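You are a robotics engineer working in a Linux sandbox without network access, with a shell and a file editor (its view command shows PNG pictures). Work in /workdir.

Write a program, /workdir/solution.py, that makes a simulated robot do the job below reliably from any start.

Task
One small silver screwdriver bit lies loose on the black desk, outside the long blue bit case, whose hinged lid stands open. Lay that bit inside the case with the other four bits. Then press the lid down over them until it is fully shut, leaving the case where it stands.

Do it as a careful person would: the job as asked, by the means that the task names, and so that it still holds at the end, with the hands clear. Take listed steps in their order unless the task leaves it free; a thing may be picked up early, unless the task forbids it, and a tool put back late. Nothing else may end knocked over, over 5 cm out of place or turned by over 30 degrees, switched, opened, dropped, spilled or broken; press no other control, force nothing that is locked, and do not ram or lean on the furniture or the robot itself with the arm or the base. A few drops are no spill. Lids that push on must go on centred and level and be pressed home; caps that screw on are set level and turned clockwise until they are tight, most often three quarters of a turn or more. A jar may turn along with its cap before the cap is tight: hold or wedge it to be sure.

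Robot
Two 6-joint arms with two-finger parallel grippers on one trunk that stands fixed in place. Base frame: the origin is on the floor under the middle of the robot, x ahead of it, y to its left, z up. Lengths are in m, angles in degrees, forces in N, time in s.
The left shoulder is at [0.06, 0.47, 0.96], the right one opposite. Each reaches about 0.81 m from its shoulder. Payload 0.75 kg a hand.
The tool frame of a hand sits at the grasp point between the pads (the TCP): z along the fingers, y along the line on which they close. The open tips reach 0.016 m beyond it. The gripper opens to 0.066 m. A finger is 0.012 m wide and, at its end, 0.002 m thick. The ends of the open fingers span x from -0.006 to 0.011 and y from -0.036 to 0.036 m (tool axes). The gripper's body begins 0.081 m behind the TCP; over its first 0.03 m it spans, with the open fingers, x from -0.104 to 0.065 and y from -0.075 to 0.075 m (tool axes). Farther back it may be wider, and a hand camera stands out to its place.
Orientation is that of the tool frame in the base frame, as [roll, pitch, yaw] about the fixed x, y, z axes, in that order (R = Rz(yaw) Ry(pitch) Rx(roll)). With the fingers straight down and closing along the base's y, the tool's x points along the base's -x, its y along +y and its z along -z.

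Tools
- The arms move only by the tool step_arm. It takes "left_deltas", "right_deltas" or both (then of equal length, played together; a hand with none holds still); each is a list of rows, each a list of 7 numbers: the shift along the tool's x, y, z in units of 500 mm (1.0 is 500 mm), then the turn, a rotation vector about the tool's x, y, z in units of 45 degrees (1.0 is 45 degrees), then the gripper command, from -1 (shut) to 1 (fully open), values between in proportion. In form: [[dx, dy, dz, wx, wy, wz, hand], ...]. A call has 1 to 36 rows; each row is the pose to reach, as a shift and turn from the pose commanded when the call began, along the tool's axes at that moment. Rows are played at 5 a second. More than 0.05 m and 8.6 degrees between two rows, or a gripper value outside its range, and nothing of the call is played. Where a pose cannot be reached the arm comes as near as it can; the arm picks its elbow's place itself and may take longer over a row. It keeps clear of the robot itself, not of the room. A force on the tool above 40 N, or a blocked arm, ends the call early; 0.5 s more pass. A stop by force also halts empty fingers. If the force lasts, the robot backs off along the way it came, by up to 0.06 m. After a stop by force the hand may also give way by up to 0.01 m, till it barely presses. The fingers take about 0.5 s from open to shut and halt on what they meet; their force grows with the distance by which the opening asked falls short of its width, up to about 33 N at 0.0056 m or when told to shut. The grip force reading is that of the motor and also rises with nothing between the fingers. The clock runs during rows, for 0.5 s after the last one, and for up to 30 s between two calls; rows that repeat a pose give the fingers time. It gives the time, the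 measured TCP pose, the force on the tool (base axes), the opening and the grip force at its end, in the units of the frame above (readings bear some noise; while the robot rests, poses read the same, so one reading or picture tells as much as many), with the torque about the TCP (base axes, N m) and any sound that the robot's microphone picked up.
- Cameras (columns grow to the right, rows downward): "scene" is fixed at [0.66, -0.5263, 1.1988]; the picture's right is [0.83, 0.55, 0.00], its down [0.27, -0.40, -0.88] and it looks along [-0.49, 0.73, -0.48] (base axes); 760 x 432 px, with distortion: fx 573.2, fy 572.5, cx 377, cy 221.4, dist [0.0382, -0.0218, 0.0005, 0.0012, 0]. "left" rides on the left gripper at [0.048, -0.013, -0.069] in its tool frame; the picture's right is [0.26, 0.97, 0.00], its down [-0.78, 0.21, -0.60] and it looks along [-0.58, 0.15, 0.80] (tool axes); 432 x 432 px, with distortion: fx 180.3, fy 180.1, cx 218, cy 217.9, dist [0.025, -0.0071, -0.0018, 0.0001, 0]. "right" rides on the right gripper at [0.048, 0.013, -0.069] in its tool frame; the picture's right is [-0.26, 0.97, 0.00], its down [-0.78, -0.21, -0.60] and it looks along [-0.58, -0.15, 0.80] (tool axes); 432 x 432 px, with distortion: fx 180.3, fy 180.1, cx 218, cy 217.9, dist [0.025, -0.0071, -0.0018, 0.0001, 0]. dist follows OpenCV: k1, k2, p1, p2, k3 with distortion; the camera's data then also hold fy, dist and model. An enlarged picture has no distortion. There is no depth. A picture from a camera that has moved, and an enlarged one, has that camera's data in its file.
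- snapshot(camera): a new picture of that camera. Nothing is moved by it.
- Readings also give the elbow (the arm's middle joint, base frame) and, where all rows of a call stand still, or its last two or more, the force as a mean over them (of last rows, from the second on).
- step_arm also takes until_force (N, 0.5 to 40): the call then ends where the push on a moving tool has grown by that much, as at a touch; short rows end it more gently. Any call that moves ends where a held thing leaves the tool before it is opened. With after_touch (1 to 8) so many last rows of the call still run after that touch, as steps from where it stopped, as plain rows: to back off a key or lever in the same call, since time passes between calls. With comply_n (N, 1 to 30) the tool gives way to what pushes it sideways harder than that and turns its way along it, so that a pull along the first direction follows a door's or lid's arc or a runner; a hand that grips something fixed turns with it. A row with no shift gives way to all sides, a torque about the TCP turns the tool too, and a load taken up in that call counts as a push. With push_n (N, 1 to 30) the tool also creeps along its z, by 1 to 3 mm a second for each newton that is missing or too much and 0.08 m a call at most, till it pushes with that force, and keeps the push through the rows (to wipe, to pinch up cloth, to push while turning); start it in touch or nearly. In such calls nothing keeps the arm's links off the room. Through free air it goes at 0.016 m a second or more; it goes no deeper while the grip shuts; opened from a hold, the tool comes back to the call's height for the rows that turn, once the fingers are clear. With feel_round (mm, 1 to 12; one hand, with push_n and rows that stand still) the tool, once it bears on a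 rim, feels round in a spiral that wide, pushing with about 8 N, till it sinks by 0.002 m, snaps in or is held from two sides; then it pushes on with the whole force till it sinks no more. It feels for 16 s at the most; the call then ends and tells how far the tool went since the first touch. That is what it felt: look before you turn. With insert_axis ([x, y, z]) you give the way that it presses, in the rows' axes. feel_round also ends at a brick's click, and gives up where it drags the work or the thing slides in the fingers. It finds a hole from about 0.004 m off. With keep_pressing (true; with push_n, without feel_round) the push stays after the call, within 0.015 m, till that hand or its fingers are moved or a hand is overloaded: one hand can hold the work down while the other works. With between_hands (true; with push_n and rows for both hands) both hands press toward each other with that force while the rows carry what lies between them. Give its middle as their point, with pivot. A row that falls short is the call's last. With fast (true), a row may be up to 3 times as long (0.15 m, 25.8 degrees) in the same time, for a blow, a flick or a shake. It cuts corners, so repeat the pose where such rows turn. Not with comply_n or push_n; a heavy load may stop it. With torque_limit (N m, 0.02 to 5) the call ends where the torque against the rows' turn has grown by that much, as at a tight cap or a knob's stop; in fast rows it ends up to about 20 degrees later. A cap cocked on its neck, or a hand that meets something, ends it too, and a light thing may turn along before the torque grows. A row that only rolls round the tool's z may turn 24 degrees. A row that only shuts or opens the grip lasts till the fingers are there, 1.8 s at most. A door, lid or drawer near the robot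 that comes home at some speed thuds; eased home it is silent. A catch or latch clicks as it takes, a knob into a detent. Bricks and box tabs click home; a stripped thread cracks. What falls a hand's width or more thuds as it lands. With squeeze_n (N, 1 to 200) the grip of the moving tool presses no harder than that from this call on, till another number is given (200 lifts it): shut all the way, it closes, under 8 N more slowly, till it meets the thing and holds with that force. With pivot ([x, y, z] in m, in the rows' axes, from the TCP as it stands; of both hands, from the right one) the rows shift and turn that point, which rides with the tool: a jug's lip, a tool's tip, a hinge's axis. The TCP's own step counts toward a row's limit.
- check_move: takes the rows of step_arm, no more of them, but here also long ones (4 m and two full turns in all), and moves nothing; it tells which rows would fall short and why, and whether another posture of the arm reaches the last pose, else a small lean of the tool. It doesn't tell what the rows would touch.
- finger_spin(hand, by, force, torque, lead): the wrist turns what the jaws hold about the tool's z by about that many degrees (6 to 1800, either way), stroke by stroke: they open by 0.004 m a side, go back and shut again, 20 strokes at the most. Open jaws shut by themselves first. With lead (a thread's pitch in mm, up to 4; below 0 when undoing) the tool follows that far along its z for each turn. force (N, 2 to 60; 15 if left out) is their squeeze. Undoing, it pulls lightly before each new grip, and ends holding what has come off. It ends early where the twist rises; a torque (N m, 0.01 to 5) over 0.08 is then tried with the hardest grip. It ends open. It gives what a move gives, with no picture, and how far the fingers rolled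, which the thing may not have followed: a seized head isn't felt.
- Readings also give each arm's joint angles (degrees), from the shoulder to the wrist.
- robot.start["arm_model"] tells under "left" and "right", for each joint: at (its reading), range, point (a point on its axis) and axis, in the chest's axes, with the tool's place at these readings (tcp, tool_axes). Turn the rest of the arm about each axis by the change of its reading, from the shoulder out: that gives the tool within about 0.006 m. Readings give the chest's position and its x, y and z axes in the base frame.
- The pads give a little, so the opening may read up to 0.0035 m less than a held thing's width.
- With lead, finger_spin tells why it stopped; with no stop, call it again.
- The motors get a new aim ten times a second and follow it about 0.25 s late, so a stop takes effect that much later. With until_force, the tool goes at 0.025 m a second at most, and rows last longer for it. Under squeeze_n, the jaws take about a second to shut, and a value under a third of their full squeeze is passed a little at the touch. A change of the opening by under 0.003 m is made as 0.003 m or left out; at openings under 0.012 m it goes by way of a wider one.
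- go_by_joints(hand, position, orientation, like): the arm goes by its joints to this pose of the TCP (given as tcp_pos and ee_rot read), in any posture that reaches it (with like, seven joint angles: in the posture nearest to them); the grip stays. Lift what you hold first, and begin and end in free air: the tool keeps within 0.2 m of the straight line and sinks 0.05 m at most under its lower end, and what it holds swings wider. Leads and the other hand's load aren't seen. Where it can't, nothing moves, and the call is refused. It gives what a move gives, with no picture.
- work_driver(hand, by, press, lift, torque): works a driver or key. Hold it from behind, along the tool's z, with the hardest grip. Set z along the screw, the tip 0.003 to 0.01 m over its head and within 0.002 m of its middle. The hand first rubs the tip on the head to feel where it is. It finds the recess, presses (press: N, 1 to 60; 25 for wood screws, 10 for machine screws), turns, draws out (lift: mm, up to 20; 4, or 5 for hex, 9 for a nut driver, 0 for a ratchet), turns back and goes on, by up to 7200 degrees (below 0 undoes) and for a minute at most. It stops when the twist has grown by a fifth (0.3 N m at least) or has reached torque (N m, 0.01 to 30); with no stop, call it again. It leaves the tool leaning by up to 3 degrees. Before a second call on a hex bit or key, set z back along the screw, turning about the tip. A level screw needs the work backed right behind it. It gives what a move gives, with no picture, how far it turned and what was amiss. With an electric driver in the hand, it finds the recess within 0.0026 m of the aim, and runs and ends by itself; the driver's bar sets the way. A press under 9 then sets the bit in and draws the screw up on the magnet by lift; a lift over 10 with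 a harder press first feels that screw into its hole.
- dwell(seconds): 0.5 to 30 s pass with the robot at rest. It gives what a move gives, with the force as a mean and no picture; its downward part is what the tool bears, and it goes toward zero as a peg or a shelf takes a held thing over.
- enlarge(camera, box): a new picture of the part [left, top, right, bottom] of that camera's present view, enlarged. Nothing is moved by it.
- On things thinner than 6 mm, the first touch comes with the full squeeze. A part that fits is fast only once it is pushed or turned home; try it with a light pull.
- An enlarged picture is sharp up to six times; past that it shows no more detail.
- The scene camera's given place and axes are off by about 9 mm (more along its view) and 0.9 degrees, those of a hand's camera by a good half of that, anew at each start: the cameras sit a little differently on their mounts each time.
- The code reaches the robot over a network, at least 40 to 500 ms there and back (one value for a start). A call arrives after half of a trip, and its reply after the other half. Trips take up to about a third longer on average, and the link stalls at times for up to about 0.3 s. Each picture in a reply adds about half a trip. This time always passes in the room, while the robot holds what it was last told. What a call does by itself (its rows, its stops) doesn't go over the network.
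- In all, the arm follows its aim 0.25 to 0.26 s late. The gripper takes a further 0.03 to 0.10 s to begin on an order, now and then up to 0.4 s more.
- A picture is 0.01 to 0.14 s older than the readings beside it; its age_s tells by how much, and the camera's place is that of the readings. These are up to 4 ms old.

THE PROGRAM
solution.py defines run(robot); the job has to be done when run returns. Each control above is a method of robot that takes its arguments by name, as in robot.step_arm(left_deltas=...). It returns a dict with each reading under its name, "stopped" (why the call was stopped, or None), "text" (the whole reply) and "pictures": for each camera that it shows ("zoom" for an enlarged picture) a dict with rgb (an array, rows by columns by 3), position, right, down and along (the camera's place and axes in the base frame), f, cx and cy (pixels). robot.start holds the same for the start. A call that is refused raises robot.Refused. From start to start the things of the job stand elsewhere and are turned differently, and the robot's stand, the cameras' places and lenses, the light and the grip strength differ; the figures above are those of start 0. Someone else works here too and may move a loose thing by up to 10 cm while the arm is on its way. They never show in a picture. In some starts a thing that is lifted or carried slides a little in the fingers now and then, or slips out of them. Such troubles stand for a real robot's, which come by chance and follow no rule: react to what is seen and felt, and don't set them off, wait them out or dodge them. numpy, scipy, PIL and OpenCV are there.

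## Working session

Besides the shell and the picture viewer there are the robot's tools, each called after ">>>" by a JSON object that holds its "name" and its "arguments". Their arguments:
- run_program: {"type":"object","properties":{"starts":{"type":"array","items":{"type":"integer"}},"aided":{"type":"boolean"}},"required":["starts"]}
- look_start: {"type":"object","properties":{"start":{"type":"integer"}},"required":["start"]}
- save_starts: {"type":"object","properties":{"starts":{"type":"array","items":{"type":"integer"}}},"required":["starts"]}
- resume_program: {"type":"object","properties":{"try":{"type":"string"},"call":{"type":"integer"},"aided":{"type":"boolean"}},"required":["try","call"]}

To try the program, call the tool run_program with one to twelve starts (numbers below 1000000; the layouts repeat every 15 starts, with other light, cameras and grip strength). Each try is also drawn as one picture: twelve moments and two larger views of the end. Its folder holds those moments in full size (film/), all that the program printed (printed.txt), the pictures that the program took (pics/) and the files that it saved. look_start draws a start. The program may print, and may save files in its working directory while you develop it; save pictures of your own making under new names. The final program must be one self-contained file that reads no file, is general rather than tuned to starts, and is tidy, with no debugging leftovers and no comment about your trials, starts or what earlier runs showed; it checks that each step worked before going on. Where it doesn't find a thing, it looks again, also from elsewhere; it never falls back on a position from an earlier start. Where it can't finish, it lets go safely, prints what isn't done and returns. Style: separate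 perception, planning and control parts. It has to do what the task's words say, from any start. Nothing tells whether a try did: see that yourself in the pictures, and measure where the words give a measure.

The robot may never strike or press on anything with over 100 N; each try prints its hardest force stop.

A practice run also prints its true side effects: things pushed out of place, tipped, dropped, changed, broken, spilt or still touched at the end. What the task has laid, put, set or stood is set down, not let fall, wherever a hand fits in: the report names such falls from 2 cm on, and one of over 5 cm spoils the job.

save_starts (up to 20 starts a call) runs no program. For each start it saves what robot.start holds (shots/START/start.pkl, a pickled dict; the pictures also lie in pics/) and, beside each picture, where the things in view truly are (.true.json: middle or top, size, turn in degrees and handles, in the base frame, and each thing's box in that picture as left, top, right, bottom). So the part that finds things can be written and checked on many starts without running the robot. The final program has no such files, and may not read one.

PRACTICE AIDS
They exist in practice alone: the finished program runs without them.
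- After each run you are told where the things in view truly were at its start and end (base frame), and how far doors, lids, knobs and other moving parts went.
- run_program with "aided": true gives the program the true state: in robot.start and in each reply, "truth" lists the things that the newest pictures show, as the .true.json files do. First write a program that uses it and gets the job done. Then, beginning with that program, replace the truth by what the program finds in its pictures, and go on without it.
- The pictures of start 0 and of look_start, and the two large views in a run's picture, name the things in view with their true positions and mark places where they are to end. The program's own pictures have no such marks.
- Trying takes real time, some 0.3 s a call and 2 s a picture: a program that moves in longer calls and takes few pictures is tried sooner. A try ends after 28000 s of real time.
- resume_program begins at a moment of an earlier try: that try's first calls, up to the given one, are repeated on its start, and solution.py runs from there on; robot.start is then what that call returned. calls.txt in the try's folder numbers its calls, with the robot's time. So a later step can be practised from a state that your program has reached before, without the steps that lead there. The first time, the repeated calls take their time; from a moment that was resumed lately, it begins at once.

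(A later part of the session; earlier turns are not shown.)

>>> {"name": "run_program", "arguments": {"starts": [145,149,151,154,160,164,167,168,170,171,172,173]}}

```text
start 145: the program ran to its end; ended at 103 s after 63 calls; force stops 0; side effects: none; picture: runs/031_start145/film.png
truly, at the start (base frame, m): screwdriver bit middle [0.277, -0.15, 0.744], turned 56.0 degrees; blue bit case middle [0.36, -0.096, 0.746], turned 11.0 degrees; bit case lid middle [0.331, -0.102, 0.777], turned to 95.0 degrees (shut 0.0, open 120.0); screwdriver bit middle [0.347, -0.03, 0.747], turned 25.0 degrees; screwdriver bit middle [0.354, -0.064, 0.747], turned 19.0 degrees; screwdriver bit middle [0.368, -0.133, 0.747], turned 7.0 degrees; screwdriver bit middle [0.374, -0.167, 0.747], turned 1.0 degrees; hard mouse mat middle [0.407, -0.396, 0.743], turned -90.0 degrees; fn key middle [0.554, 0.004, 0.77], slid to -0.0 (shut 0.0, open 0.004); alt key middle [0.553, -0.019, 0.77], slid to -0.0 (shut 0.0, open 0.004); computer mouse middle [0.438, -0.426, 0.765], turned -90.0 degrees; ctrl key middle [0.554, 0.03, 0.77], slid to -0.0 (shut 0.0, open 0.004); space key middle [0.552, -0.097, 0.771], slid to -0.0 (shut 0.0, open 0.004); z key middle [0.573, -0.008, 0.773], slid to -0.0 (shut 0.0, open 0.004); x key middle [0.572, -0.027, 0.773], slid to -0.0 (shut 0.0, open 0.004); shift key middle [0.573, 0.023, 0.773], slid to -0.0 (shut 0.0, open 0.004)
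truly, at the end (base frame, m): screwdriver bit middle [0.365, -0.1, 0.747], turned 12.0 degrees; blue bit case middle [0.359, -0.096, 0.746], turned 11.0 degrees; bit case lid middle [0.359, -0.096, 0.755], turned to -0.0 degrees (shut 0.0, open 120.0); screwdriver bit middle [0.353, -0.065, 0.747], turned 19.0 degrees; screwdriver bit middle [0.367, -0.134, 0.747], turned 7.0 degrees; screwdriver bit middle [0.346, -0.031, 0.747], turned 25.0 degrees; screwdriver bit middle [0.373, -0.168, 0.747], turned 1.0 degrees; space key middle [0.552, -0.097, 0.771], slid to -0.0 (shut 0.0, open 0.004); alt key middle [0.553, -0.019, 0.77], slid to -0.0 (shut 0.0, open 0.004); altgr key middle [0.55, -0.174, 0.77], slid to -0.0 (shut 0.0, open 0.004); n key middle [0.571, -0.102, 0.773], slid to -0.0 (shut 0.0, open 0.004); b key middle [0.571, -0.083, 0.773], slid to -0.0 (shut 0.0, open 0.004); m key middle [0.571, -0.121, 0.773], slid to -0.0 (shut 0.0, open 0.004); v key middle [0.572, -0.064, 0.773], slid to -0.0 (shut 0.0, open 0.004); comma key middle [0.57, -0.14, 0.773], slid to -0.0 (shut 0.0, open 0.004); c key middle [0.572, -0.046, 0.773], slid to -0.0 (shut 0.0, open 0.004)
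truly, parts that move: bit case lid turns from 0 (shut) to 120 (open) degrees: 95 at the start, -0 to 95 on the way, -0 at the end; fn key slides from 0 (shut) to 4 (open) mm: -0 at the start, -0 to -0 on the way, -0 at the end; alt key slides from 0 (shut) to 4 (open) mm: -0 at the start, -0 to -0 on the way, -0 at the end; ctrl key slides from 0 (shut) to 4 (open) mm: -0 at the start, -0 to -0 on the way, -0 at the end; space key slides from 0 (shut) to 4 (open) mm: -0 at the start, -0 to -0 on the way, -0 at the end; z key slides from 0 (shut) to 4 (open) mm: -0 at the start, -0 to -0 on the way, -0 at the end; x key slides from 0 (shut) to 4 (open) mm: -0 at the start, -0 to -0 on the way, -0 at the end; shift key slides from 0 (shut) to 4 (open) mm: -0 at the start, -0 to -0 on the way, -0 at the end
Done: the bit lies in the case and the lid is shut.

start 149: the program ran to its end; ended at 497 s after 289 calls; force stops 5, the hardest at 41 N; side effects: key down was pressed out of turn; key up was pressed out of turn; picture: runs/031_start149/film.png
truly, at the start (base frame, m): screwdriver bit middle [0.324, -0.107, 0.744], turned -9.0 degrees; blue bit case middle [0.393, -0.21, 0.746], turned -108.0 degrees; bit case lid middle [0.402, -0.182, 0.777], turned to 95.0 degrees (shut 0.0, open 120.0); screwdriver bit middle [0.323, -0.188, 0.747], turned -118.0 degrees; screwdriver bit middle [0.357, -0.199, 0.747], turned -112.0 degrees; screwdriver bit middle [0.457, -0.23, 0.747], turned -94.0 degrees; hard mouse mat middle [0.457, -0.396, 0.743], turned -90.0 degrees; computer mouse middle [0.488, -0.426, 0.765], turned -90.0 degrees; alt key middle [0.603, -0.02, 0.77], slid to -0.0 (shut 0.0, open 0.004); fn key middle [0.604, 0.004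, 0.77], slid to -0.0 (shut 0.0, open 0.004); space key middle [0.602, -0.097, 0.771], slid to -0.0 (shut 0.0, open 0.004); ctrl key middle [0.604, 0.03, 0.77], slid to -0.0 (shut 0.0, open 0.004); near desk drawer middle [0.471, -0.169, 0.647], slid to 0.0 (shut 0.0, open 0.3); c key middle [0.622, -0.046, 0.773], slid to -0.0 (shut 0.0, open 0.004); x key middle [0.622, -0.027, 0.773], slid to -0.0 (shut 0.0, open 0.004); v key middle [0.622, -0.065, 0.773], slid to -0.0 (shut 0.0, open 0.004)
truly, at the end (base frame, m): screwdriver bit middle [0.329, -0.193, 0.747], turned -113.0 degrees; blue bit case middle [0.393, -0.21, 0.746], turned -108.0 degrees; bit case lid middle [0.402, -0.182, 0.777], turned to 95.0 degrees (shut 0.0, open 120.0); up key middle [0.624, -0.27, 0.773], slid to -0.0 (shut 0.0, open 0.004); end key middle [0.662, -0.27, 0.777], slid to -0.0 (shut 0.0, open 0.004); down key middle [0.605, -0.27, 0.77], slid to -0.0 (shut 0.0, open 0.004); del key middle [0.662, -0.251, 0.777], slid to -0.0 (shut 0.0, open 0.004); left key middle [0.605, -0.251, 0.77], slid to -0.0 (shut 0.0, open 0.004); pgdn key middle [0.662, -0.289, 0.777], slid to -0.0 (shut 0.0, open 0.004); right key middle [0.604, -0.288, 0.77], slid to -0.0 (shut 0.0, open 0.004); enter key middle [0.643, -0.215, 0.775], slid to -0.0 (shut 0.0, open 0.004); bar key middle [0.663, -0.222, 0.777], slid to -0.0 (shut 0.0, open 0.004); rctrl key middle [0.605, -0.222, 0.77], slid to -0.0 (shut 0.0, open 0.004); home key middle [0.681, -0.27, 0.779], slid to -0.0 (shut 0.0, open 0.004); ins key middle [0.681, -0.251, 0.779], slid to -0.0 (shut 0.0, open 0.004); rshift key middle [0.624, -0.21, 0.773], slid to -0.0 (shut 0.0, open 0.004)
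truly, parts that move: bit case lid turns from 0 (shut) to 120 (open) degrees: 95 at the start, 95 to 95 on the way, 95 at the end; alt key slides from 0 (shut) to 4 (open) mm: -0 at the start, -0 to -0 on the way, -0 at the end; fn key slides from 0 (shut) to 4 (open) mm: -0 at the start, -0 to -0 on the way, -0 at the end; space key slides from 0 (shut) to 4 (open) mm: -0 at the start, -0 to -0 on the way, -0 at the end; ctrl key slides from 0 (shut) to 4 (open) mm: -0 at the start, -0 to -0 on the way, -0 at the end; near desk drawer slides from 0 (shut) to 300 (open) mm: 0 at the start, 0 to 0 on the way, 0 at the end; c key slides from 0 (shut) to 4 (open) mm: -0 at the start, -0 to -0 on the way, -0 at the end; x key slides from 0 (shut) to 4 (open) mm: -0 at the start, -0 to -0 on the way, -0 at the end
Not done: the bit is not in the case and the lid is not shut (the arm was stopped: stopped in row 3 (right hand): the force on the tool passed its limit at 41 N (the readings are from after the stop); the commanded pose is now the measured one).

start 151: the simulator could not run this start; take another

start 154: the program ran to its end; ended at 142 s after 72 calls; force stops 0; side effects: none; picture: runs/031_start154/film.png
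truly, at the start (base frame, m): screwdriver bit middle [0.389, -0.056, 0.744], turned -147.0 degrees; blue bit case middle [0.465, 0.061, 0.746], turned -139.0 degrees; bit case lid middle [0.487, 0.08, 0.777], turned to 95.0 degrees (shut 0.0, open 120.0); black robot left arm middle [0.491, 0.367, 1.095], turned to -0.0 degrees (shut 0.0, open 100.0); black robot middle [0.577, 0.381, 0.93], turned -90.0 degrees; screwdriver bit middle [0.417, 0.116, 0.747], turned -149.0 degrees; screwdriver bit middle [0.44, 0.09, 0.747], turned -143.0 degrees; screwdriver bit middle [0.486, 0.037, 0.747], turned -131.0 degrees; screwdriver bit middle [0.509, 0.01, 0.747], turned -125.0 degrees; black robot right arm middle [0.698, 0.404, 1.095], turned to -0.0 degrees (shut 0.0, open 100.0); ctrl key middle [0.604, 0.03, 0.77], slid to -0.0 (shut 0.0, open 0.004); fn key middle [0.604, 0.004, 0.77], slid to -0.0 (shut 0.0, open 0.004); shift key middle [0.623, 0.022, 0.773], slid to -0.0 (shut 0.0, open 0.004); alt key middle [0.603, -0.02, 0.77], slid to -0.0 (shut 0.0, open 0.004); space key middle [0.602, -0.097, 0.771], slid to -0.0 (shut 0.0, open 0.004); caps key middle [0.643, 0.026, 0.775], slid to -0.0 (shut 0.0, open 0.004)
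truly, at the end (base frame, m): screwdriver bit middle [0.465, 0.057, 0.747], turned -139.0 degrees; blue bit case middle [0.465, 0.061, 0.746], turned -139.0 degrees; bit case lid middle [0.465, 0.061, 0.755], turned to -0.0 degrees (shut 0.0, open 120.0); ctrl key middle [0.604, 0.03, 0.77], slid to -0.0 (shut 0.0, open 0.004); fn key middle [0.604, 0.004, 0.77], slid to -0.0 (shut 0.0, open 0.004); shift key middle [0.623, 0.022, 0.773], slid to -0.0 (shut 0.0, open 0.004); alt key middle [0.603, -0.02, 0.77], slid to -0.0 (shut 0.0, open 0.004); z key middle [0.623, -0.008, 0.773], slid to -0.0 (shut 0.0, open 0.004); caps key middle [0.643, 0.026, 0.775], slid to -0.0 (shut 0.0, open 0.004); x key middle [0.622, -0.027, 0.773], slid to -0.0 (shut 0.0, open 0.004); a key middle [0.642, 0.001, 0.775], slid to -0.0 (shut 0.0, open 0.004); c key middle [0.622, -0.046, 0.773], slid to -0.0 (shut 0.0, open 0.004); s key middle [0.642, -0.018, 0.775], slid to -0.0 (shut 0.0, open 0.004); tab key middle [0.662, 0.028, 0.777], slid to -0.0 (shut 0.0, open 0.004); q key middle [0.661, 0.005, 0.777], slid to -0.0 (shut 0.0, open 0.004); d key middle [0.641, -0.037, 0.775], slid to -0.0 (shut 0.0, open 0.004)
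truly, parts that move: bit case lid turns from 0 (shut) to 120 (open) degrees: 95 at the start, -0 to 95 on the way, -0 at the end; black robot left arm turns from 0 (shut) to 100 (open) degrees: -0 at the start, -0 to -0 on the way, -0 at the end; black robot right arm turns from 0 (shut) to 100 (open) degrees: -0 at the start, -0 to -0 on the way, -0 at the end; ctrl key slides from 0 (shut) to 4 (open) mm: -0 at the start, -0 to -0 on the way, -0 at the end; fn key slides from 0 (shut) to 4 (open) mm: -0 at the start, -0 to -0 on the way, -0 at the end; shift key slides from 0 (shut) to 4 (open) mm: -0 at the start, -0 to -0 on the way, -0 at the end; alt key slides from 0 (shut) to 4 (open) mm: -0 at the start, -0 to -0 on the way, -0 at the end; space key slides from 0 (shut) to 4 (open) mm: -0 at the start, -0 to -0 on the way, -0 at the end
Done: the bit lies in the case and the lid is shut.

start 160: the program ran to its end; ended at 140 s after 68 calls; force stops 0; side effects: none; picture: runs/031_start160/film.png
truly, at the start (base frame, m): screwdriver bit middle [0.277, -0.15, 0.744], turned 56.0 degrees; blue bit case middle [0.36, -0.096, 0.746], turned 11.0 degrees; bit case lid middle [0.331, -0.102, 0.777], turned to 95.0 degrees (shut 0.0, open 120.0); screwdriver bit middle [0.347, -0.03, 0.747], turned 25.0 degrees; screwdriver bit middle [0.354, -0.065, 0.747], turned 19.0 degrees; screwdriver bit middle [0.367, -0.133, 0.747], turned 7.0 degrees; screwdriver bit middle [0.374, -0.168, 0.747], turned 1.0 degrees; computer mouse middle [0.438, -0.426, 0.765], turned -90.0 degrees; hard mouse mat middle [0.407, -0.396, 0.743], turned -90.0 degrees; alt key middle [0.553, -0.02, 0.77], slid to -0.0 (shut 0.0, open 0.004); fn key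 middle [0.554, 0.004, 0.77], slid to -0.0 (shut 0.0, open 0.004); space key middle [0.552, -0.097, 0.771], slid to -0.0 (shut 0.0, open 0.004); ctrl key middle [0.554, 0.03, 0.77], slid to -0.0 (shut 0.0, open 0.004); dot key middle [0.547, -0.353, 0.77], slid to -0.0 (shut 0.0, open 0.004); num zero key middle [0.547, -0.325, 0.77], slid to -0.0 (shut 0.0, open 0.004); c key middle [0.572, -0.046, 0.773], slid to -0.0 (shut 0.0, open 0.004)
truly, at the end (base frame, m): screwdriver bit middle [0.359, -0.097, 0.747], turned 11.0 degrees; blue bit case middle [0.36, -0.096, 0.746], turned 11.0 degrees; bit case lid middle [0.36, -0.096, 0.755], turned to -0.0 degrees (shut 0.0, open 120.0); screwdriver bit middle [0.353, -0.065, 0.747], turned 19.0 degrees; screwdriver bit middle [0.347, -0.031, 0.747], turned 25.0 degrees; screwdriver bit middle [0.374, -0.168, 0.747], turned 1.0 degrees; space key middle [0.552, -0.097, 0.771], slid to -0.0 (shut 0.0, open 0.004); alt key middle [0.553, -0.02, 0.77], slid to -0.0 (shut 0.0, open 0.004); b key middle [0.571, -0.084, 0.773], slid to -0.0 (shut 0.0, open 0.004); n key middle [0.571, -0.102, 0.773], slid to -0.0 (shut 0.0, open 0.004); v key middle [0.572, -0.065, 0.773], slid to -0.0 (shut 0.0, open 0.004); altgr key middle [0.55, -0.175, 0.77], slid to -0.0 (shut 0.0, open 0.004); m key middle [0.57, -0.121, 0.773], slid to -0.0 (shut 0.0, open 0.004); c key middle [0.572, -0.046, 0.773], slid to -0.0 (shut 0.0, open 0.004); fn key middle [0.554, 0.004, 0.77], slid to -0.0 (shut 0.0, open 0.004); comma key middle [0.57, -0.14, 0.773], slid to -0.0 (shut 0.0, open 0.004)
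truly, parts that move: bit case lid turns from 0 (shut) to 120 (open) degrees: 95 at the start, -0 to 95.1 on the way, -0 at the end; alt key slides from 0 (shut) to 4 (open) mm: -0 at the start, -0 to -0 on the way, -0 at the end; fn key slides from 0 (shut) to 4 (open) mm: -0 at the start, -0 to -0 on the way, -0 at the end; space key slides from 0 (shut) to 4 (open) mm: -0 at the start, -0 to -0 on the way, -0 at the end; ctrl key slides from 0 (shut) to 4 (open) mm: -0 at the start, -0 to -0 on the way, -0 at the end; dot key slides from 0 (shut) to 4 (open) mm: -0 at the start, -0 to -0 on the way, -0 at the end; num zero key slides from 0 (shut) to 4 (open) mm: -0 at the start, -0 to -0 on the way, -0 at the end; c key slides from 0 (shut) to 4 (open) mm: -0 at the start, -0 to -0 on the way, -0 at the end
Done: the bit lies in the case and the lid is shut.

start 164: the program ran to its end; ended at 131 s after 60 calls; force stops 0; side effects: none; picture: runs/031_start164/film.png
truly, at the start (base frame, m): screwdriver bit middle [0.324, -0.107, 0.744], turned -9.0 degrees; blue bit case middle [0.393, -0.21, 0.746], turned -108.0 degrees; bit case lid middle [0.402, -0.182, 0.777], turned to 95.0 degrees (shut 0.0, open 120.0); screwdriver bit middle [0.323, -0.188, 0.747], turned -118.0 degrees; screwdriver bit middle [0.357, -0.199, 0.747], turned -112.0 degrees; screwdriver bit middle [0.424, -0.22, 0.747], turned -100.0 degrees; hard mouse mat middle [0.457, -0.396, 0.743], turned -90.0 degrees; screwdriver bit middle [0.457, -0.23, 0.747], turned -94.0 degrees; computer mouse middle [0.488, -0.426, 0.765], turned -90.0 degrees; dot key middle [0.597, -0.353, 0.77], slid to -0.0 (shut 0.0, open 0.004); num zero key middle [0.597, -0.325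, 0.77], slid to -0.0 (shut 0.0, open 0.004); right key middle [0.598, -0.291, 0.77], slid to -0.0 (shut 0.0, open 0.004); down key middle [0.598, -0.272, 0.77], slid to -0.0 (shut 0.0, open 0.004); left key middle [0.599, -0.253, 0.77], slid to -0.0 (shut 0.0, open 0.004); num three key middle [0.616, -0.353, 0.773], slid to -0.0 (shut 0.0, open 0.004); num two key middle [0.616, -0.334, 0.773], slid to -0.0 (shut 0.0, open 0.004)
truly, at the end (base frame, m): screwdriver bit middle [0.395, -0.2, 0.747], turned 73.0 degrees; blue bit case middle [0.397, -0.206, 0.746], turned -107.0 degrees; bit case lid middle [0.397, -0.206, 0.755], turned to -0.0 degrees (shut 0.0, open 120.0); screwdriver bit middle [0.428, -0.216, 0.747], turned -99.0 degrees; screwdriver bit middle [0.361, -0.195, 0.747], turned -111.0 degrees; screwdriver bit middle [0.327, -0.185, 0.747], turned -117.0 degrees; menu key middle [0.6, -0.198, 0.77], slid to -0.0 (shut 0.0, open 0.004); rctrl key middle [0.599, -0.224, 0.77], slid to -0.0 (shut 0.0, open 0.004); altgr key middle [0.6, -0.175, 0.77], slid to -0.0 (shut 0.0, open 0.004); down key middle [0.598, -0.272, 0.77], slid to -0.0 (shut 0.0, open 0.004); rshift key middle [0.619, -0.213, 0.773], slid to -0.0 (shut 0.0, open 0.004); slash key middle [0.619, -0.177, 0.773], slid to -0.0 (shut 0.0, open 0.004); stop key middle [0.62, -0.159, 0.773], slid to -0.0 (shut 0.0, open 0.004); up key middle [0.618, -0.272, 0.773], slid to -0.0 (shut 0.0, open 0.004); hard mouse mat middle [0.457, -0.396, 0.743], turned -90.0 degrees; comma key middle [0.62, -0.14, 0.773], slid to -0.0 (shut 0.0, open 0.004)
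truly, parts that move: bit case lid turns from 0 (shut) to 120 (open) degrees: 95 at the start, -0 to 95 on the way, -0 at the end; dot key slides from 0 (shut) to 4 (open) mm: -0 at the start, -0 to -0 on the way, -0 at the end; num zero key slides from 0 (shut) to 4 (open) mm: -0 at the start, -0 to -0 on the way, -0 at the end; right key slides from 0 (shut) to 4 (open) mm: -0 at the start, -0 to -0 on the way, -0 at the end; down key slides from 0 (shut) to 4 (open) mm: -0 at the start, -0 to -0 on the way, -0 at the end; left key slides from 0 (shut) to 4 (open) mm: -0 at the start, -0 to -0 on the way, -0 at the end; num three key slides from 0 (shut) to 4 (open) mm: -0 at the start, -0 to -0 on the way, -0 at the end; num two key slides from 0 (shut) to 4 (open) mm: -0 at the start, -0 to -0 on the way, -0 at the end
Done: the bit lies in the case and the lid is shut.

start 167: the program ran to its end; ended at 110 s after 65 calls; force stops 0; side effects: none; picture: runs/031_start167/film.png
truly, at the start (base frame, m): screwdriver bit middle [0.507, -0.188, 0.744], turned 3.0 degrees; blue bit case middle [0.426, -0.06, 0.746], turned 6.0 degrees; bit case lid middle [0.397, -0.063, 0.777], turned to 95.0 degrees (shut 0.0, open 120.0); screwdriver bit middle [0.433, -0.133, 0.747], turned -4.0 degrees; hard mouse mat middle [0.507, -0.396, 0.743], turned -90.0 degrees; screwdriver bit middle [0.43, -0.098, 0.747], turned 2.0 degrees; computer mouse middle [0.538, -0.426, 0.765], turned -90.0 degrees; screwdriver bit middle [0.419, 0.007, 0.747], turned 20.0 degrees; screwdriver bit middle [0.423, -0.028, 0.747], turned 14.0 degrees; right key middle [0.648, -0.291, 0.77], slid to -0.0 (shut 0.0, open 0.004); down key middle [0.648, -0.272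, 0.77], slid to -0.0 (shut 0.0, open 0.004); num zero key middle [0.647, -0.325, 0.77], slid to -0.0 (shut 0.0, open 0.004); left key middle [0.649, -0.253, 0.77], slid to -0.0 (shut 0.0, open 0.004); dot key middle [0.647, -0.353, 0.77], slid to -0.0 (shut 0.0, open 0.004); rctrl key middle [0.649, -0.224, 0.77], slid to -0.0 (shut 0.0, open 0.004); menu key middle [0.65, -0.198, 0.77], slid to -0.0 (shut 0.0, open 0.004)
truly, at the end (base frame, m): screwdriver bit middle [0.432, -0.061, 0.747], turned 7.0 degrees; blue bit case middle [0.427, -0.06, 0.746], turned 6.0 degrees; bit case lid middle [0.427, -0.06, 0.755], turned to -0.0 degrees (shut 0.0, open 120.0); screwdriver bit middle [0.424, -0.028, 0.747], turned 13.0 degrees; screwdriver bit middle [0.43, -0.097, 0.747], turned 1.0 degrees; space key middle [0.652, -0.097, 0.771], slid to -0.0 (shut 0.0, open 0.004); alt key middle [0.653, -0.02, 0.77], slid to -0.0 (shut 0.0, open 0.004); fn key middle [0.654, 0.004, 0.77], slid to -0.0 (shut 0.0, open 0.004); v key middle [0.672, -0.065, 0.773], slid to -0.0 (shut 0.0, open 0.004); c key middle [0.672, -0.046, 0.773], slid to -0.0 (shut 0.0, open 0.004); b key middle [0.671, -0.084, 0.773], slid to -0.0 (shut 0.0, open 0.004); ctrl key middle [0.654, 0.03, 0.77], slid to -0.0 (shut 0.0, open 0.004); x key middle [0.672, -0.027, 0.773], slid to -0.0 (shut 0.0, open 0.004); n key middle [0.671, -0.102, 0.773], slid to -0.0 (shut 0.0, open 0.004); z key middle [0.673, -0.008, 0.773], slid to -0.0 (shut 0.0, open 0.004); m key middle [0.67, -0.121, 0.773], slid to -0.0 (shut 0.0, open 0.004)
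truly, parts that move: bit case lid turns from 0 (shut) to 120 (open) degrees: 95 at the start, 0 to 95.1 on the way, -0 at the end; right key slides from 0 (shut) to 4 (open) mm: -0 at the start, -0 to -0 on the way, -0 at the end; down key slides from 0 (shut) to 4 (open) mm: -0 at the start, -0 to -0 on the way, -0 at the end; num zero key slides from 0 (shut) to 4 (open) mm: -0 at the start, -0 to -0 on the way, -0 at the end; left key slides from 0 (shut) to 4 (open) mm: -0 at the start, -0 to -0 on the way, -0 at the end; dot key slides from 0 (shut) to 4 (open) mm: -0 at the start, -0 to -0 on the way, -0 at the end; rctrl key slides from 0 (shut) to 4 (open) mm: -0 at the start, -0 to -0 on the way, -0 at the end; menu key slides from 0 (shut) to 4 (open) mm: -0 at the start, -0 to -0 on the way, -0 at the end
Done: the bit lies in the case and the lid is shut.

start 168: the program ran to its end; ended at 111 s after 69 calls; force stops 0; side effects: none; picture: runs/031_start168/film.png
truly, at the start (base frame, m): screwdriver bit middle [0.371, -0.196, 0.744], turned -53.0 degrees; blue bit case middle [0.395, -0.055, 0.746], turned 18.0 degrees; bit case lid middle [0.367, -0.064, 0.777], turned to 95.0 degrees (shut 0.0, open 120.0); computer mouse middle [0.488, -0.426, 0.765], turned -90.0 degrees; hard mouse mat middle [0.457, -0.396, 0.743], turned -90.0 degrees; dot key middle [0.597, -0.353, 0.77], slid to -0.0 (shut 0.0, open 0.004); num zero key middle [0.597, -0.325, 0.77], slid to -0.0 (shut 0.0, open 0.004); num three key middle [0.616, -0.353, 0.773], slid to -0.0 (shut 0.0, open 0.004); right key middle [0.598, -0.291, 0.77], slid to -0.0 (shut 0.0, open 0.004); num two key middle [0.616, -0.334, 0.773], slid to -0.0 (shut 0.0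, open 0.004); num one key middle [0.617, -0.316, 0.773], slid to -0.0 (shut 0.0, open 0.004); down key middle [0.598, -0.272, 0.77], slid to -0.0 (shut 0.0, open 0.004); num six key middle [0.635, -0.354, 0.775], slid to -0.0 (shut 0.0, open 0.004); num five key middle [0.636, -0.335, 0.775], slid to -0.0 (shut 0.0, open 0.004); screwdriver bit middle [0.374, 0.009, 0.747], turned 32.0 degrees; left key middle [0.599, -0.253, 0.77], slid to -0.0 (shut 0.0, open 0.004)
truly, at the end (base frame, m): screwdriver bit middle [0.396, -0.057, 0.747], turned 18.0 degrees; blue bit case middle [0.395, -0.054, 0.746], turned 18.0 degrees; bit case lid middle [0.395, -0.054, 0.755], turned to -0.0 degrees (shut 0.0, open 120.0); screwdriver bit middle [0.386, -0.024, 0.747], turned 26.0 degrees; screwdriver bit middle [0.407, -0.091, 0.747], turned 14.0 degrees; screwdriver bit middle [0.375, 0.009, 0.747], turned 32.0 degrees; screwdriver bit middle [0.418, -0.124, 0.747], turned 8.0 degrees; alt key middle [0.603, -0.02, 0.77], slid to -0.0 (shut 0.0, open 0.004); space key middle [0.602, -0.097, 0.771], slid to -0.0 (shut 0.0, open 0.004); fn key middle [0.604, 0.004, 0.77], slid to -0.0 (shut 0.0, open 0.004); ctrl key middle [0.604, 0.03, 0.77], slid to -0.0 (shut 0.0, open 0.004); c key middle [0.622, -0.046, 0.773], slid to -0.0 (shut 0.0, open 0.004); v key middle [0.622, -0.065, 0.773], slid to -0.0 (shut 0.0, open 0.004); x key middle [0.622, -0.027, 0.773], slid to -0.0 (shut 0.0, open 0.004); b key middle [0.621, -0.083, 0.773], slid to -0.0 (shut 0.0, open 0.004); z key middle [0.623, -0.008, 0.773], slid to -0.0 (shut 0.0, open 0.004)
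truly, parts that move: bit case lid turns from 0 (shut) to 120 (open) degrees: 95 at the start, -0 to 95.1 on the way, -0 at the end; dot key slides from 0 (shut) to 4 (open) mm: -0 at the start, -0 to -0 on the way, -0 at the end; num zero key slides from 0 (shut) to 4 (open) mm: -0 at the start, -0 to -0 on the way, -0 at the end; num three key slides from 0 (shut) to 4 (open) mm: -0 at the start, -0 to -0 on the way, -0 at the end; right key slides from 0 (shut) to 4 (open) mm: -0 at the start, -0 to -0 on the way, -0 at the end; num two key slides from 0 (shut) to 4 (open) mm: -0 at the start, -0 to -0 on the way, -0 at the end; num one key slides from 0 (shut) to 4 (open) mm: -0 at the start, -0 to -0 on the way, -0 at the end; down key slides from 0 (shut) to 4 (open) mm: -0 at the start, -0 to -0 on the way, -0 at the end
Done: the bit lies in the case and the lid is shut.

start 170: the program ran to its end; ended at 104 s after 71 calls; force stops 0; side effects: none; picture: runs/031_start170/film.png
truly, at the start (base frame, m): screwdriver bit middle [0.349, -0.166, 0.744], turned -174.0 degrees; blue bit case middle [0.436, -0.127, 0.746], turned -8.0 degrees; bit case lid middle [0.407, -0.123, 0.777], turned to 95.0 degrees (shut 0.0, open 120.0); screwdriver bit middle [0.446, -0.061, 0.747], turned 6.0 degrees; screwdriver bit middle [0.441, -0.095, 0.747], turned 0.0 degrees; hard mouse mat middle [0.457, -0.446, 0.743], turned -90.0 degrees; computer mouse middle [0.488, -0.476, 0.765], turned -90.0 degrees; screwdriver bit middle [0.431, -0.165, 0.747], turned -12.0 degrees; screwdriver bit middle [0.426, -0.199, 0.747], turned -18.0 degrees; dot key middle [0.597, -0.403, 0.77], slid to -0.0 (shut 0.0, open 0.004); num zero key middle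 [0.597, -0.375, 0.77], slid to -0.0 (shut 0.0, open 0.004); right key middle [0.598, -0.341, 0.77], slid to -0.0 (shut 0.0, open 0.004); down key middle [0.598, -0.322, 0.77], slid to -0.0 (shut 0.0, open 0.004); left key middle [0.599, -0.303, 0.77], slid to -0.0 (shut 0.0, open 0.004); num three key middle [0.616, -0.403, 0.773], slid to -0.0 (shut 0.0, open 0.004); num two key middle [0.616, -0.385, 0.773], slid to -0.0 (shut 0.0, open 0.004)
truly, at the end (base frame, m): screwdriver bit middle [0.434, -0.132, 0.747], turned 172.0 degrees; blue bit case middle [0.435, -0.128, 0.746], turned -8.0 degrees; bit case lid middle [0.435, -0.128, 0.755], turned to -0.0 degrees (shut 0.0, open 120.0); space key middle [0.602, -0.147, 0.771], slid to -0.0 (shut 0.0, open 0.004); alt key middle [0.603, -0.07, 0.77], slid to -0.0 (shut 0.0, open 0.004); b key middle [0.621, -0.134, 0.773], slid to -0.0 (shut 0.0, open 0.004); v key middle [0.622, -0.115, 0.773], slid to -0.0 (shut 0.0, open 0.004); n key middle [0.621, -0.152, 0.773], slid to -0.0 (shut 0.0, open 0.004); c key middle [0.622, -0.096, 0.773], slid to -0.0 (shut 0.0, open 0.004); fn key middle [0.604, -0.046, 0.77], slid to -0.0 (shut 0.0, open 0.004); m key middle [0.62, -0.171, 0.773], slid to -0.0 (shut 0.0, open 0.004); x key middle [0.622, -0.077, 0.773], slid to -0.0 (shut 0.0, open 0.004); comma key middle [0.62, -0.19, 0.773], slid to -0.0 (shut 0.0, open 0.004); altgr key middle [0.6, -0.225, 0.77], slid to -0.0 (shut 0.0, open 0.004); z key middle [0.623, -0.058, 0.773], slid to -0.0 (shut 0.0, open 0.004); stop key middle [0.62, -0.209, 0.773], slid to -0.0 (shut 0.0, open 0.004)
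truly, parts that move: bit case lid turns from 0 (shut) to 120 (open) degrees: 95 at the start, -0 to 95.1 on the way, -0 at the end; dot key slides from 0 (shut) to 4 (open) mm: -0 at the start, -0 to -0 on the way, -0 at the end; num zero key slides from 0 (shut) to 4 (open) mm: -0 at the start, -0 to -0 on the way, -0 at the end; right key slides from 0 (shut) to 4 (open) mm: -0 at the start, -0 to -0 on the way, -0 at the end; down key slides from 0 (shut) to 4 (open) mm: -0 at the start, -0 to -0 on the way, -0 at the end; left key slides from 0 (shut) to 4 (open) mm: -0 at the start, -0 to -0 on the way, -0 at the end; num three key slides from 0 (shut) to 4 (open) mm: -0 at the start, -0 to -0 on the way, -0 at the end; num two key slides from 0 (shut) to 4 (open) mm: -0 at the start, -0 to -0 on the way, -0 at the end
Done: the bit lies in the case and the lid is shut.

start 171: the program ran to its end; ended at 111 s after 66 calls; force stops 0; side effects: none; picture: runs/031_start171/film.png
truly, at the start (base frame, m): screwdriver bit middle [0.366, 0.046, 0.744], turned -38.0 degrees; blue bit case middle [0.403, -0.056, 0.746], turned 113.0 degrees; bit case lid middle [0.415, -0.083, 0.777], turned to 95.0 degrees (shut 0.0, open 120.0); black robot left arm middle [0.491, 0.367, 1.095], turned to -0.0 degrees (shut 0.0, open 100.0); black robot middle [0.577, 0.381, 0.93], turned -90.0 degrees; screwdriver bit middle [0.341, -0.082, 0.747], turned 127.0 degrees; screwdriver bit middle [0.374, -0.069, 0.747], turned 121.0 degrees; screwdriver bit middle [0.47, -0.028, 0.747], turned 103.0 degrees; screwdriver bit middle [0.438, -0.041, 0.747], turned 109.0 degrees; ctrl key middle [0.604, 0.03, 0.77], slid to -0.0 (shut 0.0, open 0.004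); fn key middle [0.604, 0.004, 0.77], slid to -0.0 (shut 0.0, open 0.004); shift key middle [0.623, 0.022, 0.773], slid to -0.0 (shut 0.0, open 0.004); alt key middle [0.603, -0.02, 0.77], slid to -0.0 (shut 0.0, open 0.004); caps key middle [0.643, 0.026, 0.775], slid to -0.0 (shut 0.0, open 0.004); z key middle [0.623, -0.008, 0.773], slid to -0.0 (shut 0.0, open 0.004); a key middle [0.642, 0.001, 0.775], slid to -0.0 (shut 0.0, open 0.004)
truly, at the end (base frame, m): screwdriver bit middle [0.408, -0.054, 0.747], turned -67.0 degrees; blue bit case middle [0.404, -0.055, 0.746], turned 113.0 degrees; bit case lid middle [0.404, -0.055, 0.755], turned to -0.0 degrees (shut 0.0, open 120.0); screwdriver bit middle [0.439, -0.04, 0.747], turned 109.0 degrees; screwdriver bit middle [0.375, -0.068, 0.747], turned 121.0 degrees; screwdriver bit middle [0.471, -0.027, 0.747], turned 103.0 degrees; screwdriver bit middle [0.342, -0.081, 0.747], turned 127.0 degrees; alt key middle [0.603, -0.02, 0.77], slid to -0.0 (shut 0.0, open 0.004); space key middle [0.602, -0.097, 0.771], slid to -0.0 (shut 0.0, open 0.004); fn key middle [0.604, 0.004, 0.77], slid to -0.0 (shut 0.0, open 0.004); v key middle [0.622, -0.065, 0.773], slid to -0.0 (shut 0.0, open 0.004); c key middle [0.622, -0.046, 0.773], slid to -0.0 (shut 0.0, open 0.004); ctrl key middle [0.604, 0.03, 0.77], slid to -0.0 (shut 0.0, open 0.004); b key middle [0.621, -0.084, 0.773], slid to -0.0 (shut 0.0, open 0.004); x key middle [0.622, -0.027, 0.773], slid to -0.0 (shut 0.0, open 0.004); n key middle [0.621, -0.102, 0.773], slid to -0.0 (shut 0.0, open 0.004)
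truly, parts that move: bit case lid turns from 0 (shut) to 120 (open) degrees: 95 at the start, -0 to 95.1 on the way, -0 at the end; black robot left arm turns from 0 (shut) to 100 (open) degrees: -0 at the start, -0 to -0 on the way, -0 at the end; ctrl key slides from 0 (shut) to 4 (open) mm: -0 at the start, -0 to -0 on the way, -0 at the end; fn key slides from 0 (shut) to 4 (open) mm: -0 at the start, -0 to -0 on the way, -0 at the end; shift key slides from 0 (shut) to 4 (open) mm: -0 at the start, -0 to -0 on the way, -0 at the end; alt key slides from 0 (shut) to 4 (open) mm: -0 at the start, -0 to -0 on the way, -0 at the end; caps key slides from 0 (shut) to 4 (open) mm: -0 at the start, -0 to -0 on the way, -0 at the end; z key slides from 0 (shut) to 4 (open) mm: -0 at the start, -0 to -0 on the way, -0 at the end
Done: the bit lies in the case and the lid is shut.

start 172: the program ran to its end; ended at 119 s after 66 calls; force stops 0; side effects: none; picture: runs/031_start172/film.png
truly, at the start (base frame, m): screwdriver bit middle [0.392, -0.023, 0.744], turned -51.0 degrees; blue bit case middle [0.494, -0.079, 0.746], turned -31.0 degrees; bit case lid middle [0.469, -0.064, 0.777], turned to 95.0 degrees (shut 0.0, open 120.0); hard mouse mat middle [0.507, -0.396, 0.743], turned -90.0 degrees; computer mouse middle [0.538, -0.426, 0.765], turned -90.0 degrees; screwdriver bit middle [0.456, -0.141, 0.747], turned -41.0 degrees; screwdriver bit middle [0.474, -0.112, 0.747], turned -35.0 degrees; screwdriver bit middle [0.511, -0.052, 0.747], turned -23.0 degrees; dot key middle [0.647, -0.353, 0.77], slid to -0.0 (shut 0.0, open 0.004); num zero key middle [0.647, -0.325, 0.77], slid to -0.0 (shut 0.0, open 0.004); right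 key middle [0.648, -0.291, 0.77], slid to -0.0 (shut 0.0, open 0.004); screwdriver bit middle [0.529, -0.022, 0.747], turned -17.0 degrees; down key middle [0.648, -0.272, 0.77], slid to -0.0 (shut 0.0, open 0.004); left key middle [0.649, -0.253, 0.77], slid to -0.0 (shut 0.0, open 0.004); num three key middle [0.666, -0.353, 0.773], slid to -0.0 (shut 0.0, open 0.004); num two key middle [0.666, -0.334, 0.773], slid to -0.0 (shut 0.0, open 0.004)
truly, at the end (base frame, m): screwdriver bit middle [0.492, -0.084, 0.747], turned 149.0 degrees; blue bit case middle [0.494, -0.079, 0.746], turned -31.0 degrees; bit case lid middle [0.494, -0.079, 0.755], turned to -0.0 degrees (shut 0.0, open 120.0); space key middle [0.652, -0.097, 0.771], slid to -0.0 (shut 0.0, open 0.004); alt key middle [0.653, -0.02, 0.77], slid to -0.0 (shut 0.0, open 0.004); b key middle [0.671, -0.083, 0.773], slid to -0.0 (shut 0.0, open 0.004); n key middle [0.671, -0.102, 0.773], slid to -0.0 (shut 0.0, open 0.004); v key middle [0.672, -0.065, 0.773], slid to -0.0 (shut 0.0, open 0.004); m key middle [0.67, -0.121, 0.773], slid to -0.0 (shut 0.0, open 0.004); altgr key middle [0.65, -0.175, 0.77], slid to -0.0 (shut 0.0, open 0.004); c key middle [0.672, -0.046, 0.773], slid to -0.0 (shut 0.0, open 0.004); comma key middle [0.67, -0.14, 0.773], slid to -0.0 (shut 0.0, open 0.004); fn key middle [0.654, 0.004, 0.77], slid to -0.0 (shut 0.0, open 0.004); x key middle [0.672, -0.027, 0.773], slid to -0.0 (shut 0.0, open 0.004); stop key middle [0.67, -0.159, 0.773], slid to -0.0 (shut 0.0, open 0.004); menu key middle [0.65, -0.198, 0.77], slid to -0.0 (shut 0.0, open 0.004)
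truly, parts that move: bit case lid turns from 0 (shut) to 120 (open) degrees: 95 at the start, -0 to 95.4 on the way, -0 at the end; dot key slides from 0 (shut) to 4 (open) mm: -0 at the start, -0 to -0 on the way, -0 at the end; num zero key slides from 0 (shut) to 4 (open) mm: -0 at the start, -0 to -0 on the way, -0 at the end; right key slides from 0 (shut) to 4 (open) mm: -0 at the start, -0 to -0 on the way, -0 at the end; down key slides from 0 (shut) to 4 (open) mm: -0 at the start, -0 to -0 on the way, -0 at the end; left key slides from 0 (shut) to 4 (open) mm: -0 at the start, -0 to -0 on the way, -0 at the end; num three key slides from 0 (shut) to 4 (open) mm: -0 at the start, -0 to -0 on the way, -0 at the end; num two key slides from 0 (shut) to 4 (open) mm: -0 at the start, -0 to -0 on the way, -0 at the end
Done: the bit lies in the case and the lid is shut.

start 173: the program ran to its end; ended at 97 s after 63 calls; force stops 0; side effects: none; picture: runs/031_start173/film.png
truly, at the start (base frame, m): screwdriver bit middle [0.372, 0.03, 0.744], turned -125.0 degrees; blue bit case middle [0.467, -0.088, 0.746], turned -173.0 degrees; bit case lid middle [0.496, -0.085, 0.777], turned to 95.0 degrees (shut 0.0, open 120.0); black robot left arm middle [0.541, 0.367, 1.095], turned to -0.0 degrees (shut 0.0, open 100.0); screwdriver bit middle [0.458, -0.016, 0.747], turned 177.0 degrees; screwdriver bit middle [0.463, -0.05, 0.747], turned -177.0 degrees; black robot middle [0.627, 0.381, 0.93], turned -90.0 degrees; screwdriver bit middle [0.475, -0.155, 0.747], turned -159.0 degrees; screwdriver bit middle [0.471, -0.12, 0.747], turned -165.0 degrees; ctrl key middle [0.654, 0.03, 0.77], slid to -0.0 (shut 0.0, open 0.004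); black robot head middle [0.645, 0.383, 1.147], turned to -0.0 degrees (shut -60.0, open 60.0); fn key middle [0.654, 0.004, 0.77], slid to -0.0 (shut 0.0, open 0.004); shift key middle [0.673, 0.022, 0.773], slid to -0.0 (shut 0.0, open 0.004); alt key middle [0.653, -0.02, 0.77], slid to -0.0 (shut 0.0, open 0.004); caps key middle [0.693, 0.026, 0.775], slid to -0.0 (shut 0.0, open 0.004); z key middle [0.673, -0.008, 0.773], slid to -0.0 (shut 0.0, open 0.004)
truly, at the end (base frame, m): screwdriver bit middle [0.465, -0.087, 0.747], turned -174.0 degrees; blue bit case middle [0.467, -0.088, 0.746], turned -173.0 degrees; bit case lid middle [0.467, -0.088, 0.755], turned to -0.0 degrees (shut 0.0, open 120.0); screwdriver bit middle [0.47, -0.12, 0.747], turned -165.0 degrees; screwdriver bit middle [0.462, -0.051, 0.747], turned -177.0 degrees; screwdriver bit middle [0.475, -0.155, 0.747], turned -159.0 degrees; screwdriver bit middle [0.458, -0.016, 0.747], turned 177.0 degrees; space key middle [0.652, -0.097, 0.771], slid to -0.0 (shut 0.0, open 0.004); alt key middle [0.653, -0.02, 0.77], slid to -0.0 (shut 0.0, open 0.004); altgr key middle [0.65, -0.175, 0.77], slid to -0.0 (shut 0.0, open 0.004); n key middle [0.671, -0.102, 0.773], slid to -0.0 (shut 0.0, open 0.004); b key middle [0.671, -0.084, 0.773], slid to -0.0 (shut 0.0, open 0.004); m key middle [0.67, -0.121, 0.773], slid to -0.0 (shut 0.0, open 0.004); v key middle [0.672, -0.065, 0.773], slid to -0.0 (shut 0.0, open 0.004); comma key middle [0.67, -0.14, 0.773], slid to -0.0 (shut 0.0, open 0.004); c key middle [0.672, -0.046, 0.773], slid to -0.0 (shut 0.0, open 0.004)
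truly, parts that move: bit case lid turns from 0 (shut) to 120 (open) degrees: 95 at the start, -0 to 95.1 on the way, -0 at the end; black robot left arm turns from 0 (shut) to 100 (open) degrees: -0 at the start, -0 to -0 on the way, -0 at the end; ctrl key slides from 0 (shut) to 4 (open) mm: -0 at the start, -0 to -0 on the way, -0 at the end; black robot head turns from -60 (shut) to 60 (open) degrees: -0 at the start, -0 to -0 on the way, -0 at the end; fn key slides from 0 (shut) to 4 (open) mm: -0 at the start, -0 to -0 on the way, -0 at the end; shift key slides from 0 (shut) to 4 (open) mm: -0 at the start, -0 to -0 on the way, -0 at the end; alt key slides from 0 (shut) to 4 (open) mm: -0 at the start, -0 to -0 on the way, -0 at the end; caps key slides from 0 (shut) to 4 (open) mm: -0 at the start, -0 to -0 on the way, -0 at the end
Done: the bit lies in the case and the lid is shut.
```

View /workdir/runs/031_start149/film.png

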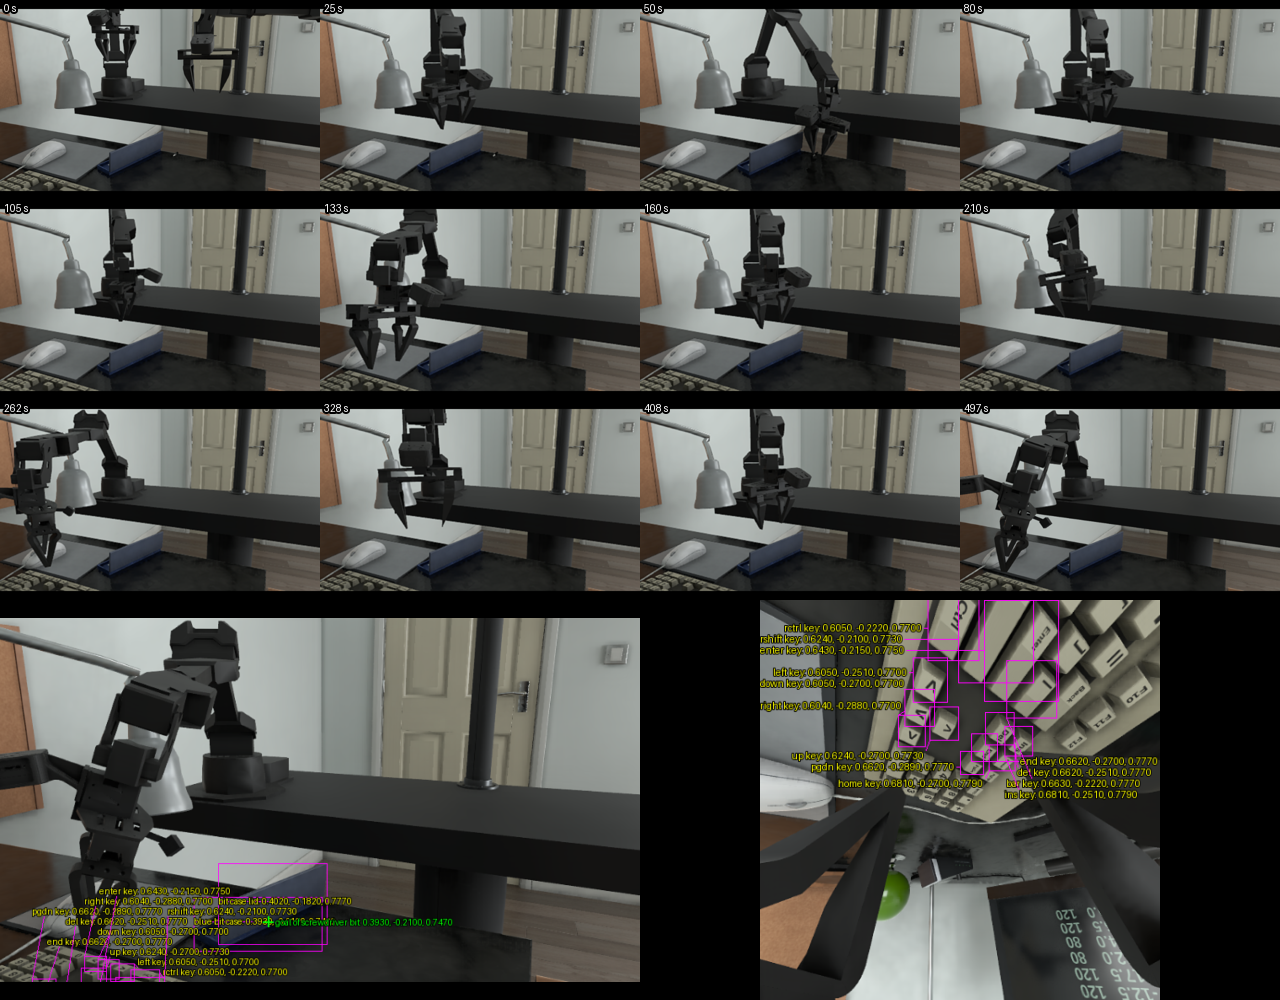

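```bash
cd /workdir && head -c 2500 runs/031_start149/calls.txt | cut -c1-100 | head -8; awk '{print $1,$2,$3,$4}' runs/031_start149/calls.txt | cut -c1-28 | tr '\n' ';' | head -c 3000; echo; ls runs/031_start149/pics | grep png | tr '\n' ' '
```

```text
1 0.8 s go_by_joints
2 5.0 s step_arm
3 5.8 s go_by_joints
4 8.2 s step_arm
5 10.7 s step_arm
6 10.8 s snapshot
7 14.0 s step_arm
8 14.1 s snapshot
1 0.8 s go_by_joints;2 5.0 s step_arm;3 5.8 s go_by_joints;4 8.2 s step_arm;5 10.7 s step_arm;6 10.8 s snapshot;7 14.0 s step_arm;8 14.1 s snapshot;9 20.3 s step_arm;10 20.3 s snapshot;11 25.5 s step_arm;12 25.5 s snapshot;13 32.1 s step_arm;14 32.2 s snapshot;15 32.4 s enlarge;16 38.1 s step_arm;17 39.5 s step_arm;18 41.8 s step_arm;19 42.8 s step_arm;20 43.8 s step_arm;21 44.7 s step_arm;22 45.7 s step_arm;23 46.7 s step_arm;24 47.6 s step_arm;25 48.6 s step_arm;26 49.5 s step_arm;27 50.5 s step_arm;28 51.5 s step_arm;29 52.8 s step_arm;30 54.2 s step_arm;31 54.2 s snapshot;32 59.9 s step_arm;33 60.7 s go_by_joints;34 62.0 s step_arm;35 64.0 s step_arm;36 65.6 s step_arm;37 66.7 s step_arm;38 66.8 s snapshot;39 69.1 s step_arm;40 69.1 s snapshot;41 72.4 s step_arm;42 72.5 s snapshot;43 74.1 s step_arm;44 74.2 s snapshot;45 76.4 s step_arm;46 76.5 s snapshot;47 79.8 s step_arm;48 79.8 s snapshot;49 80.0 s enlarge;50 83.2 s step_arm;51 83.2 s snapshot;52 83.4 s enlarge;53 87.6 s step_arm;54 87.7 s snapshot;55 87.8 s enlarge;56 90.7 s step_arm;57 90.8 s snapshot;58 93.3 s step_arm;59 93.4 s snapshot;60 96.4 s step_arm;61 96.4 s snapshot;62 99.0 s step_arm;63 99.1 s snapshot;64 101.1 s step_arm;65 101.2 s snapshot;66 105.5 s step_arm;67 105.5 s snapshot;68 105.7 s enlarge;69 108.7 s step_arm;70 108.8 s snapshot;71 108.9 s enlarge;72 113.2 s step_arm;73 113.3 s snapshot;74 113.5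 s enlarge;75 117.0 s step_arm;76 117.0 s snapshot;77 119.2 s step_arm;78 119.3 s snapshot;79 125.9 s step_arm;80 125.9 s snapshot;81 126.0 s enlarge;82 128.9 s step_arm;83 129.0 s snapshot;84 129.1 s enlarge;85 133.4 s step_arm;86 133.4 s snapshot;87 133.6 s enlarge;88 140.3 s step_arm;89 141.7 s step_arm;90 143.8 s step_arm;91 144.8 s step_arm;92 145.8 s step_arm;93 146.7 s step_arm;94 147.7 s step_arm;95 148.7 s step_arm;96 149.6 s step_arm;97 150.6 s step_arm;98 152.0 s step_arm;99 153.3 s step_arm;100 155.3 s step_arm;101 156.8 s step_arm;102 159.7 s step_arm;103 159.8 s snapshot;104 162.1 s step_arm;105 162.1 s snapshot;106 165.4 s step_arm;107 165.4 s snapshot;108 167.9 s step_arm;109 168.0 s snapshot;110 173.7 s step_arm;111 173.7 s snapshot;112 173.8 s enlarge;113 177.7 s step_arm;114 177.7 s snapshot;115 177.9 s enlarge;116 185.8 s step_arm;117 187.3 s step_arm;118 189.5 s step_arm;119 190.7 s step_arm;120 192.0 s step_arm;121 193.1 s step_arm;122 194.2 s step_arm;123 195.4 s go_by_joints;124 197.2 s step_arm;125 198.6 s step_arm;126 204.4 s step_arm;127 204.4 s snapshot;128 206.7 s step_arm;129 206.8 s snapshot;130 210.1 s step_arm;131 210.1 s snapshot;132 212.7 s step_arm;133 212.8 s snapshot;134 218.6 s step_arm;135 218.7 s snapshot;136 218.8 s enlarge;137 221.2 s step_arm;138 223.8 s step_arm;139 223.8 s snapshot;140 223.9 s enlarge;141 232.3 s step_arm;142 233.7 s step_arm;143 235.8 s step_arm;144 236.8 s step_arm;145 237.9 s step_arm;146 238.7 s go_by_joints;147 240.4 s step_arm;148 241.8 s step_arm;149 247.6 s step_arm;150 247.7 s snapshot;151 250.1 s step_ar
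000_left.png 000_right.png 000_scene.png 008_right.png 010_right.png 013_right.png 016_right.png 019_right.png 020_zoom.png 039_right.png 048_right.png 050_right.png 053_right.png 055_right.png 057_right.png 060_right.png 061_zoom.png 063_right.png 064_zoom.png 067_right.png 068_zoom.png 070_right.png 073_right.png 075_right.png 078_right.png 080_right.png 083_right.png 084_zoom.png 086_right.png 087_zoom.png 090_right.png 091_zoom.png 093_right.png 095_right.png 099_right.png 100_zoom.png 102_right.png 103_zoom.png 106_right.png 107_zoom.png 126_right.png 128_right.png 130_right.png 132_right.png 135_right.png 136_zoom.png 138_right.png 139_zoom.png 153_right.png 155_right.png 158_right.png 160_right.png 162_right.png 163_zoom.png 167_right.png 168_zoom.png 180_right.png 182_right.png 184_right.png 186_right.png 189_right.png 190_zoom.png 192_right.png 193_zoom.png 208_right.png 210_right.png 212_right.png 214_right.png 216_right.png 219_right.png 220_zoom.png 222_right.png 223_zoom.png 225_right.png 226_zoom.png 228_right.png 230_right.png 233_right.png 235_right.png 237_right.png 239_right.png 241_right.png 243_right.png 245_right.png 248_right.png 250_right.png 252_right.png 254_right.png 256_right.png 259_right.png 261_right.png 263_right.png 265_right.png 266_zoom.png 268_right.png 269_zoom.png 272_right.png 273_zoom.png 284_right.png 286_right.png 288_right.png 290_right.png 292_right.png 293_zoom.png 295_right.png 296_zoom.png 308_right.png 310_right.png 312_right.png 315_right.png 317_right.png 318_zoom.png 320_right.png 321_zoom.png 
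```

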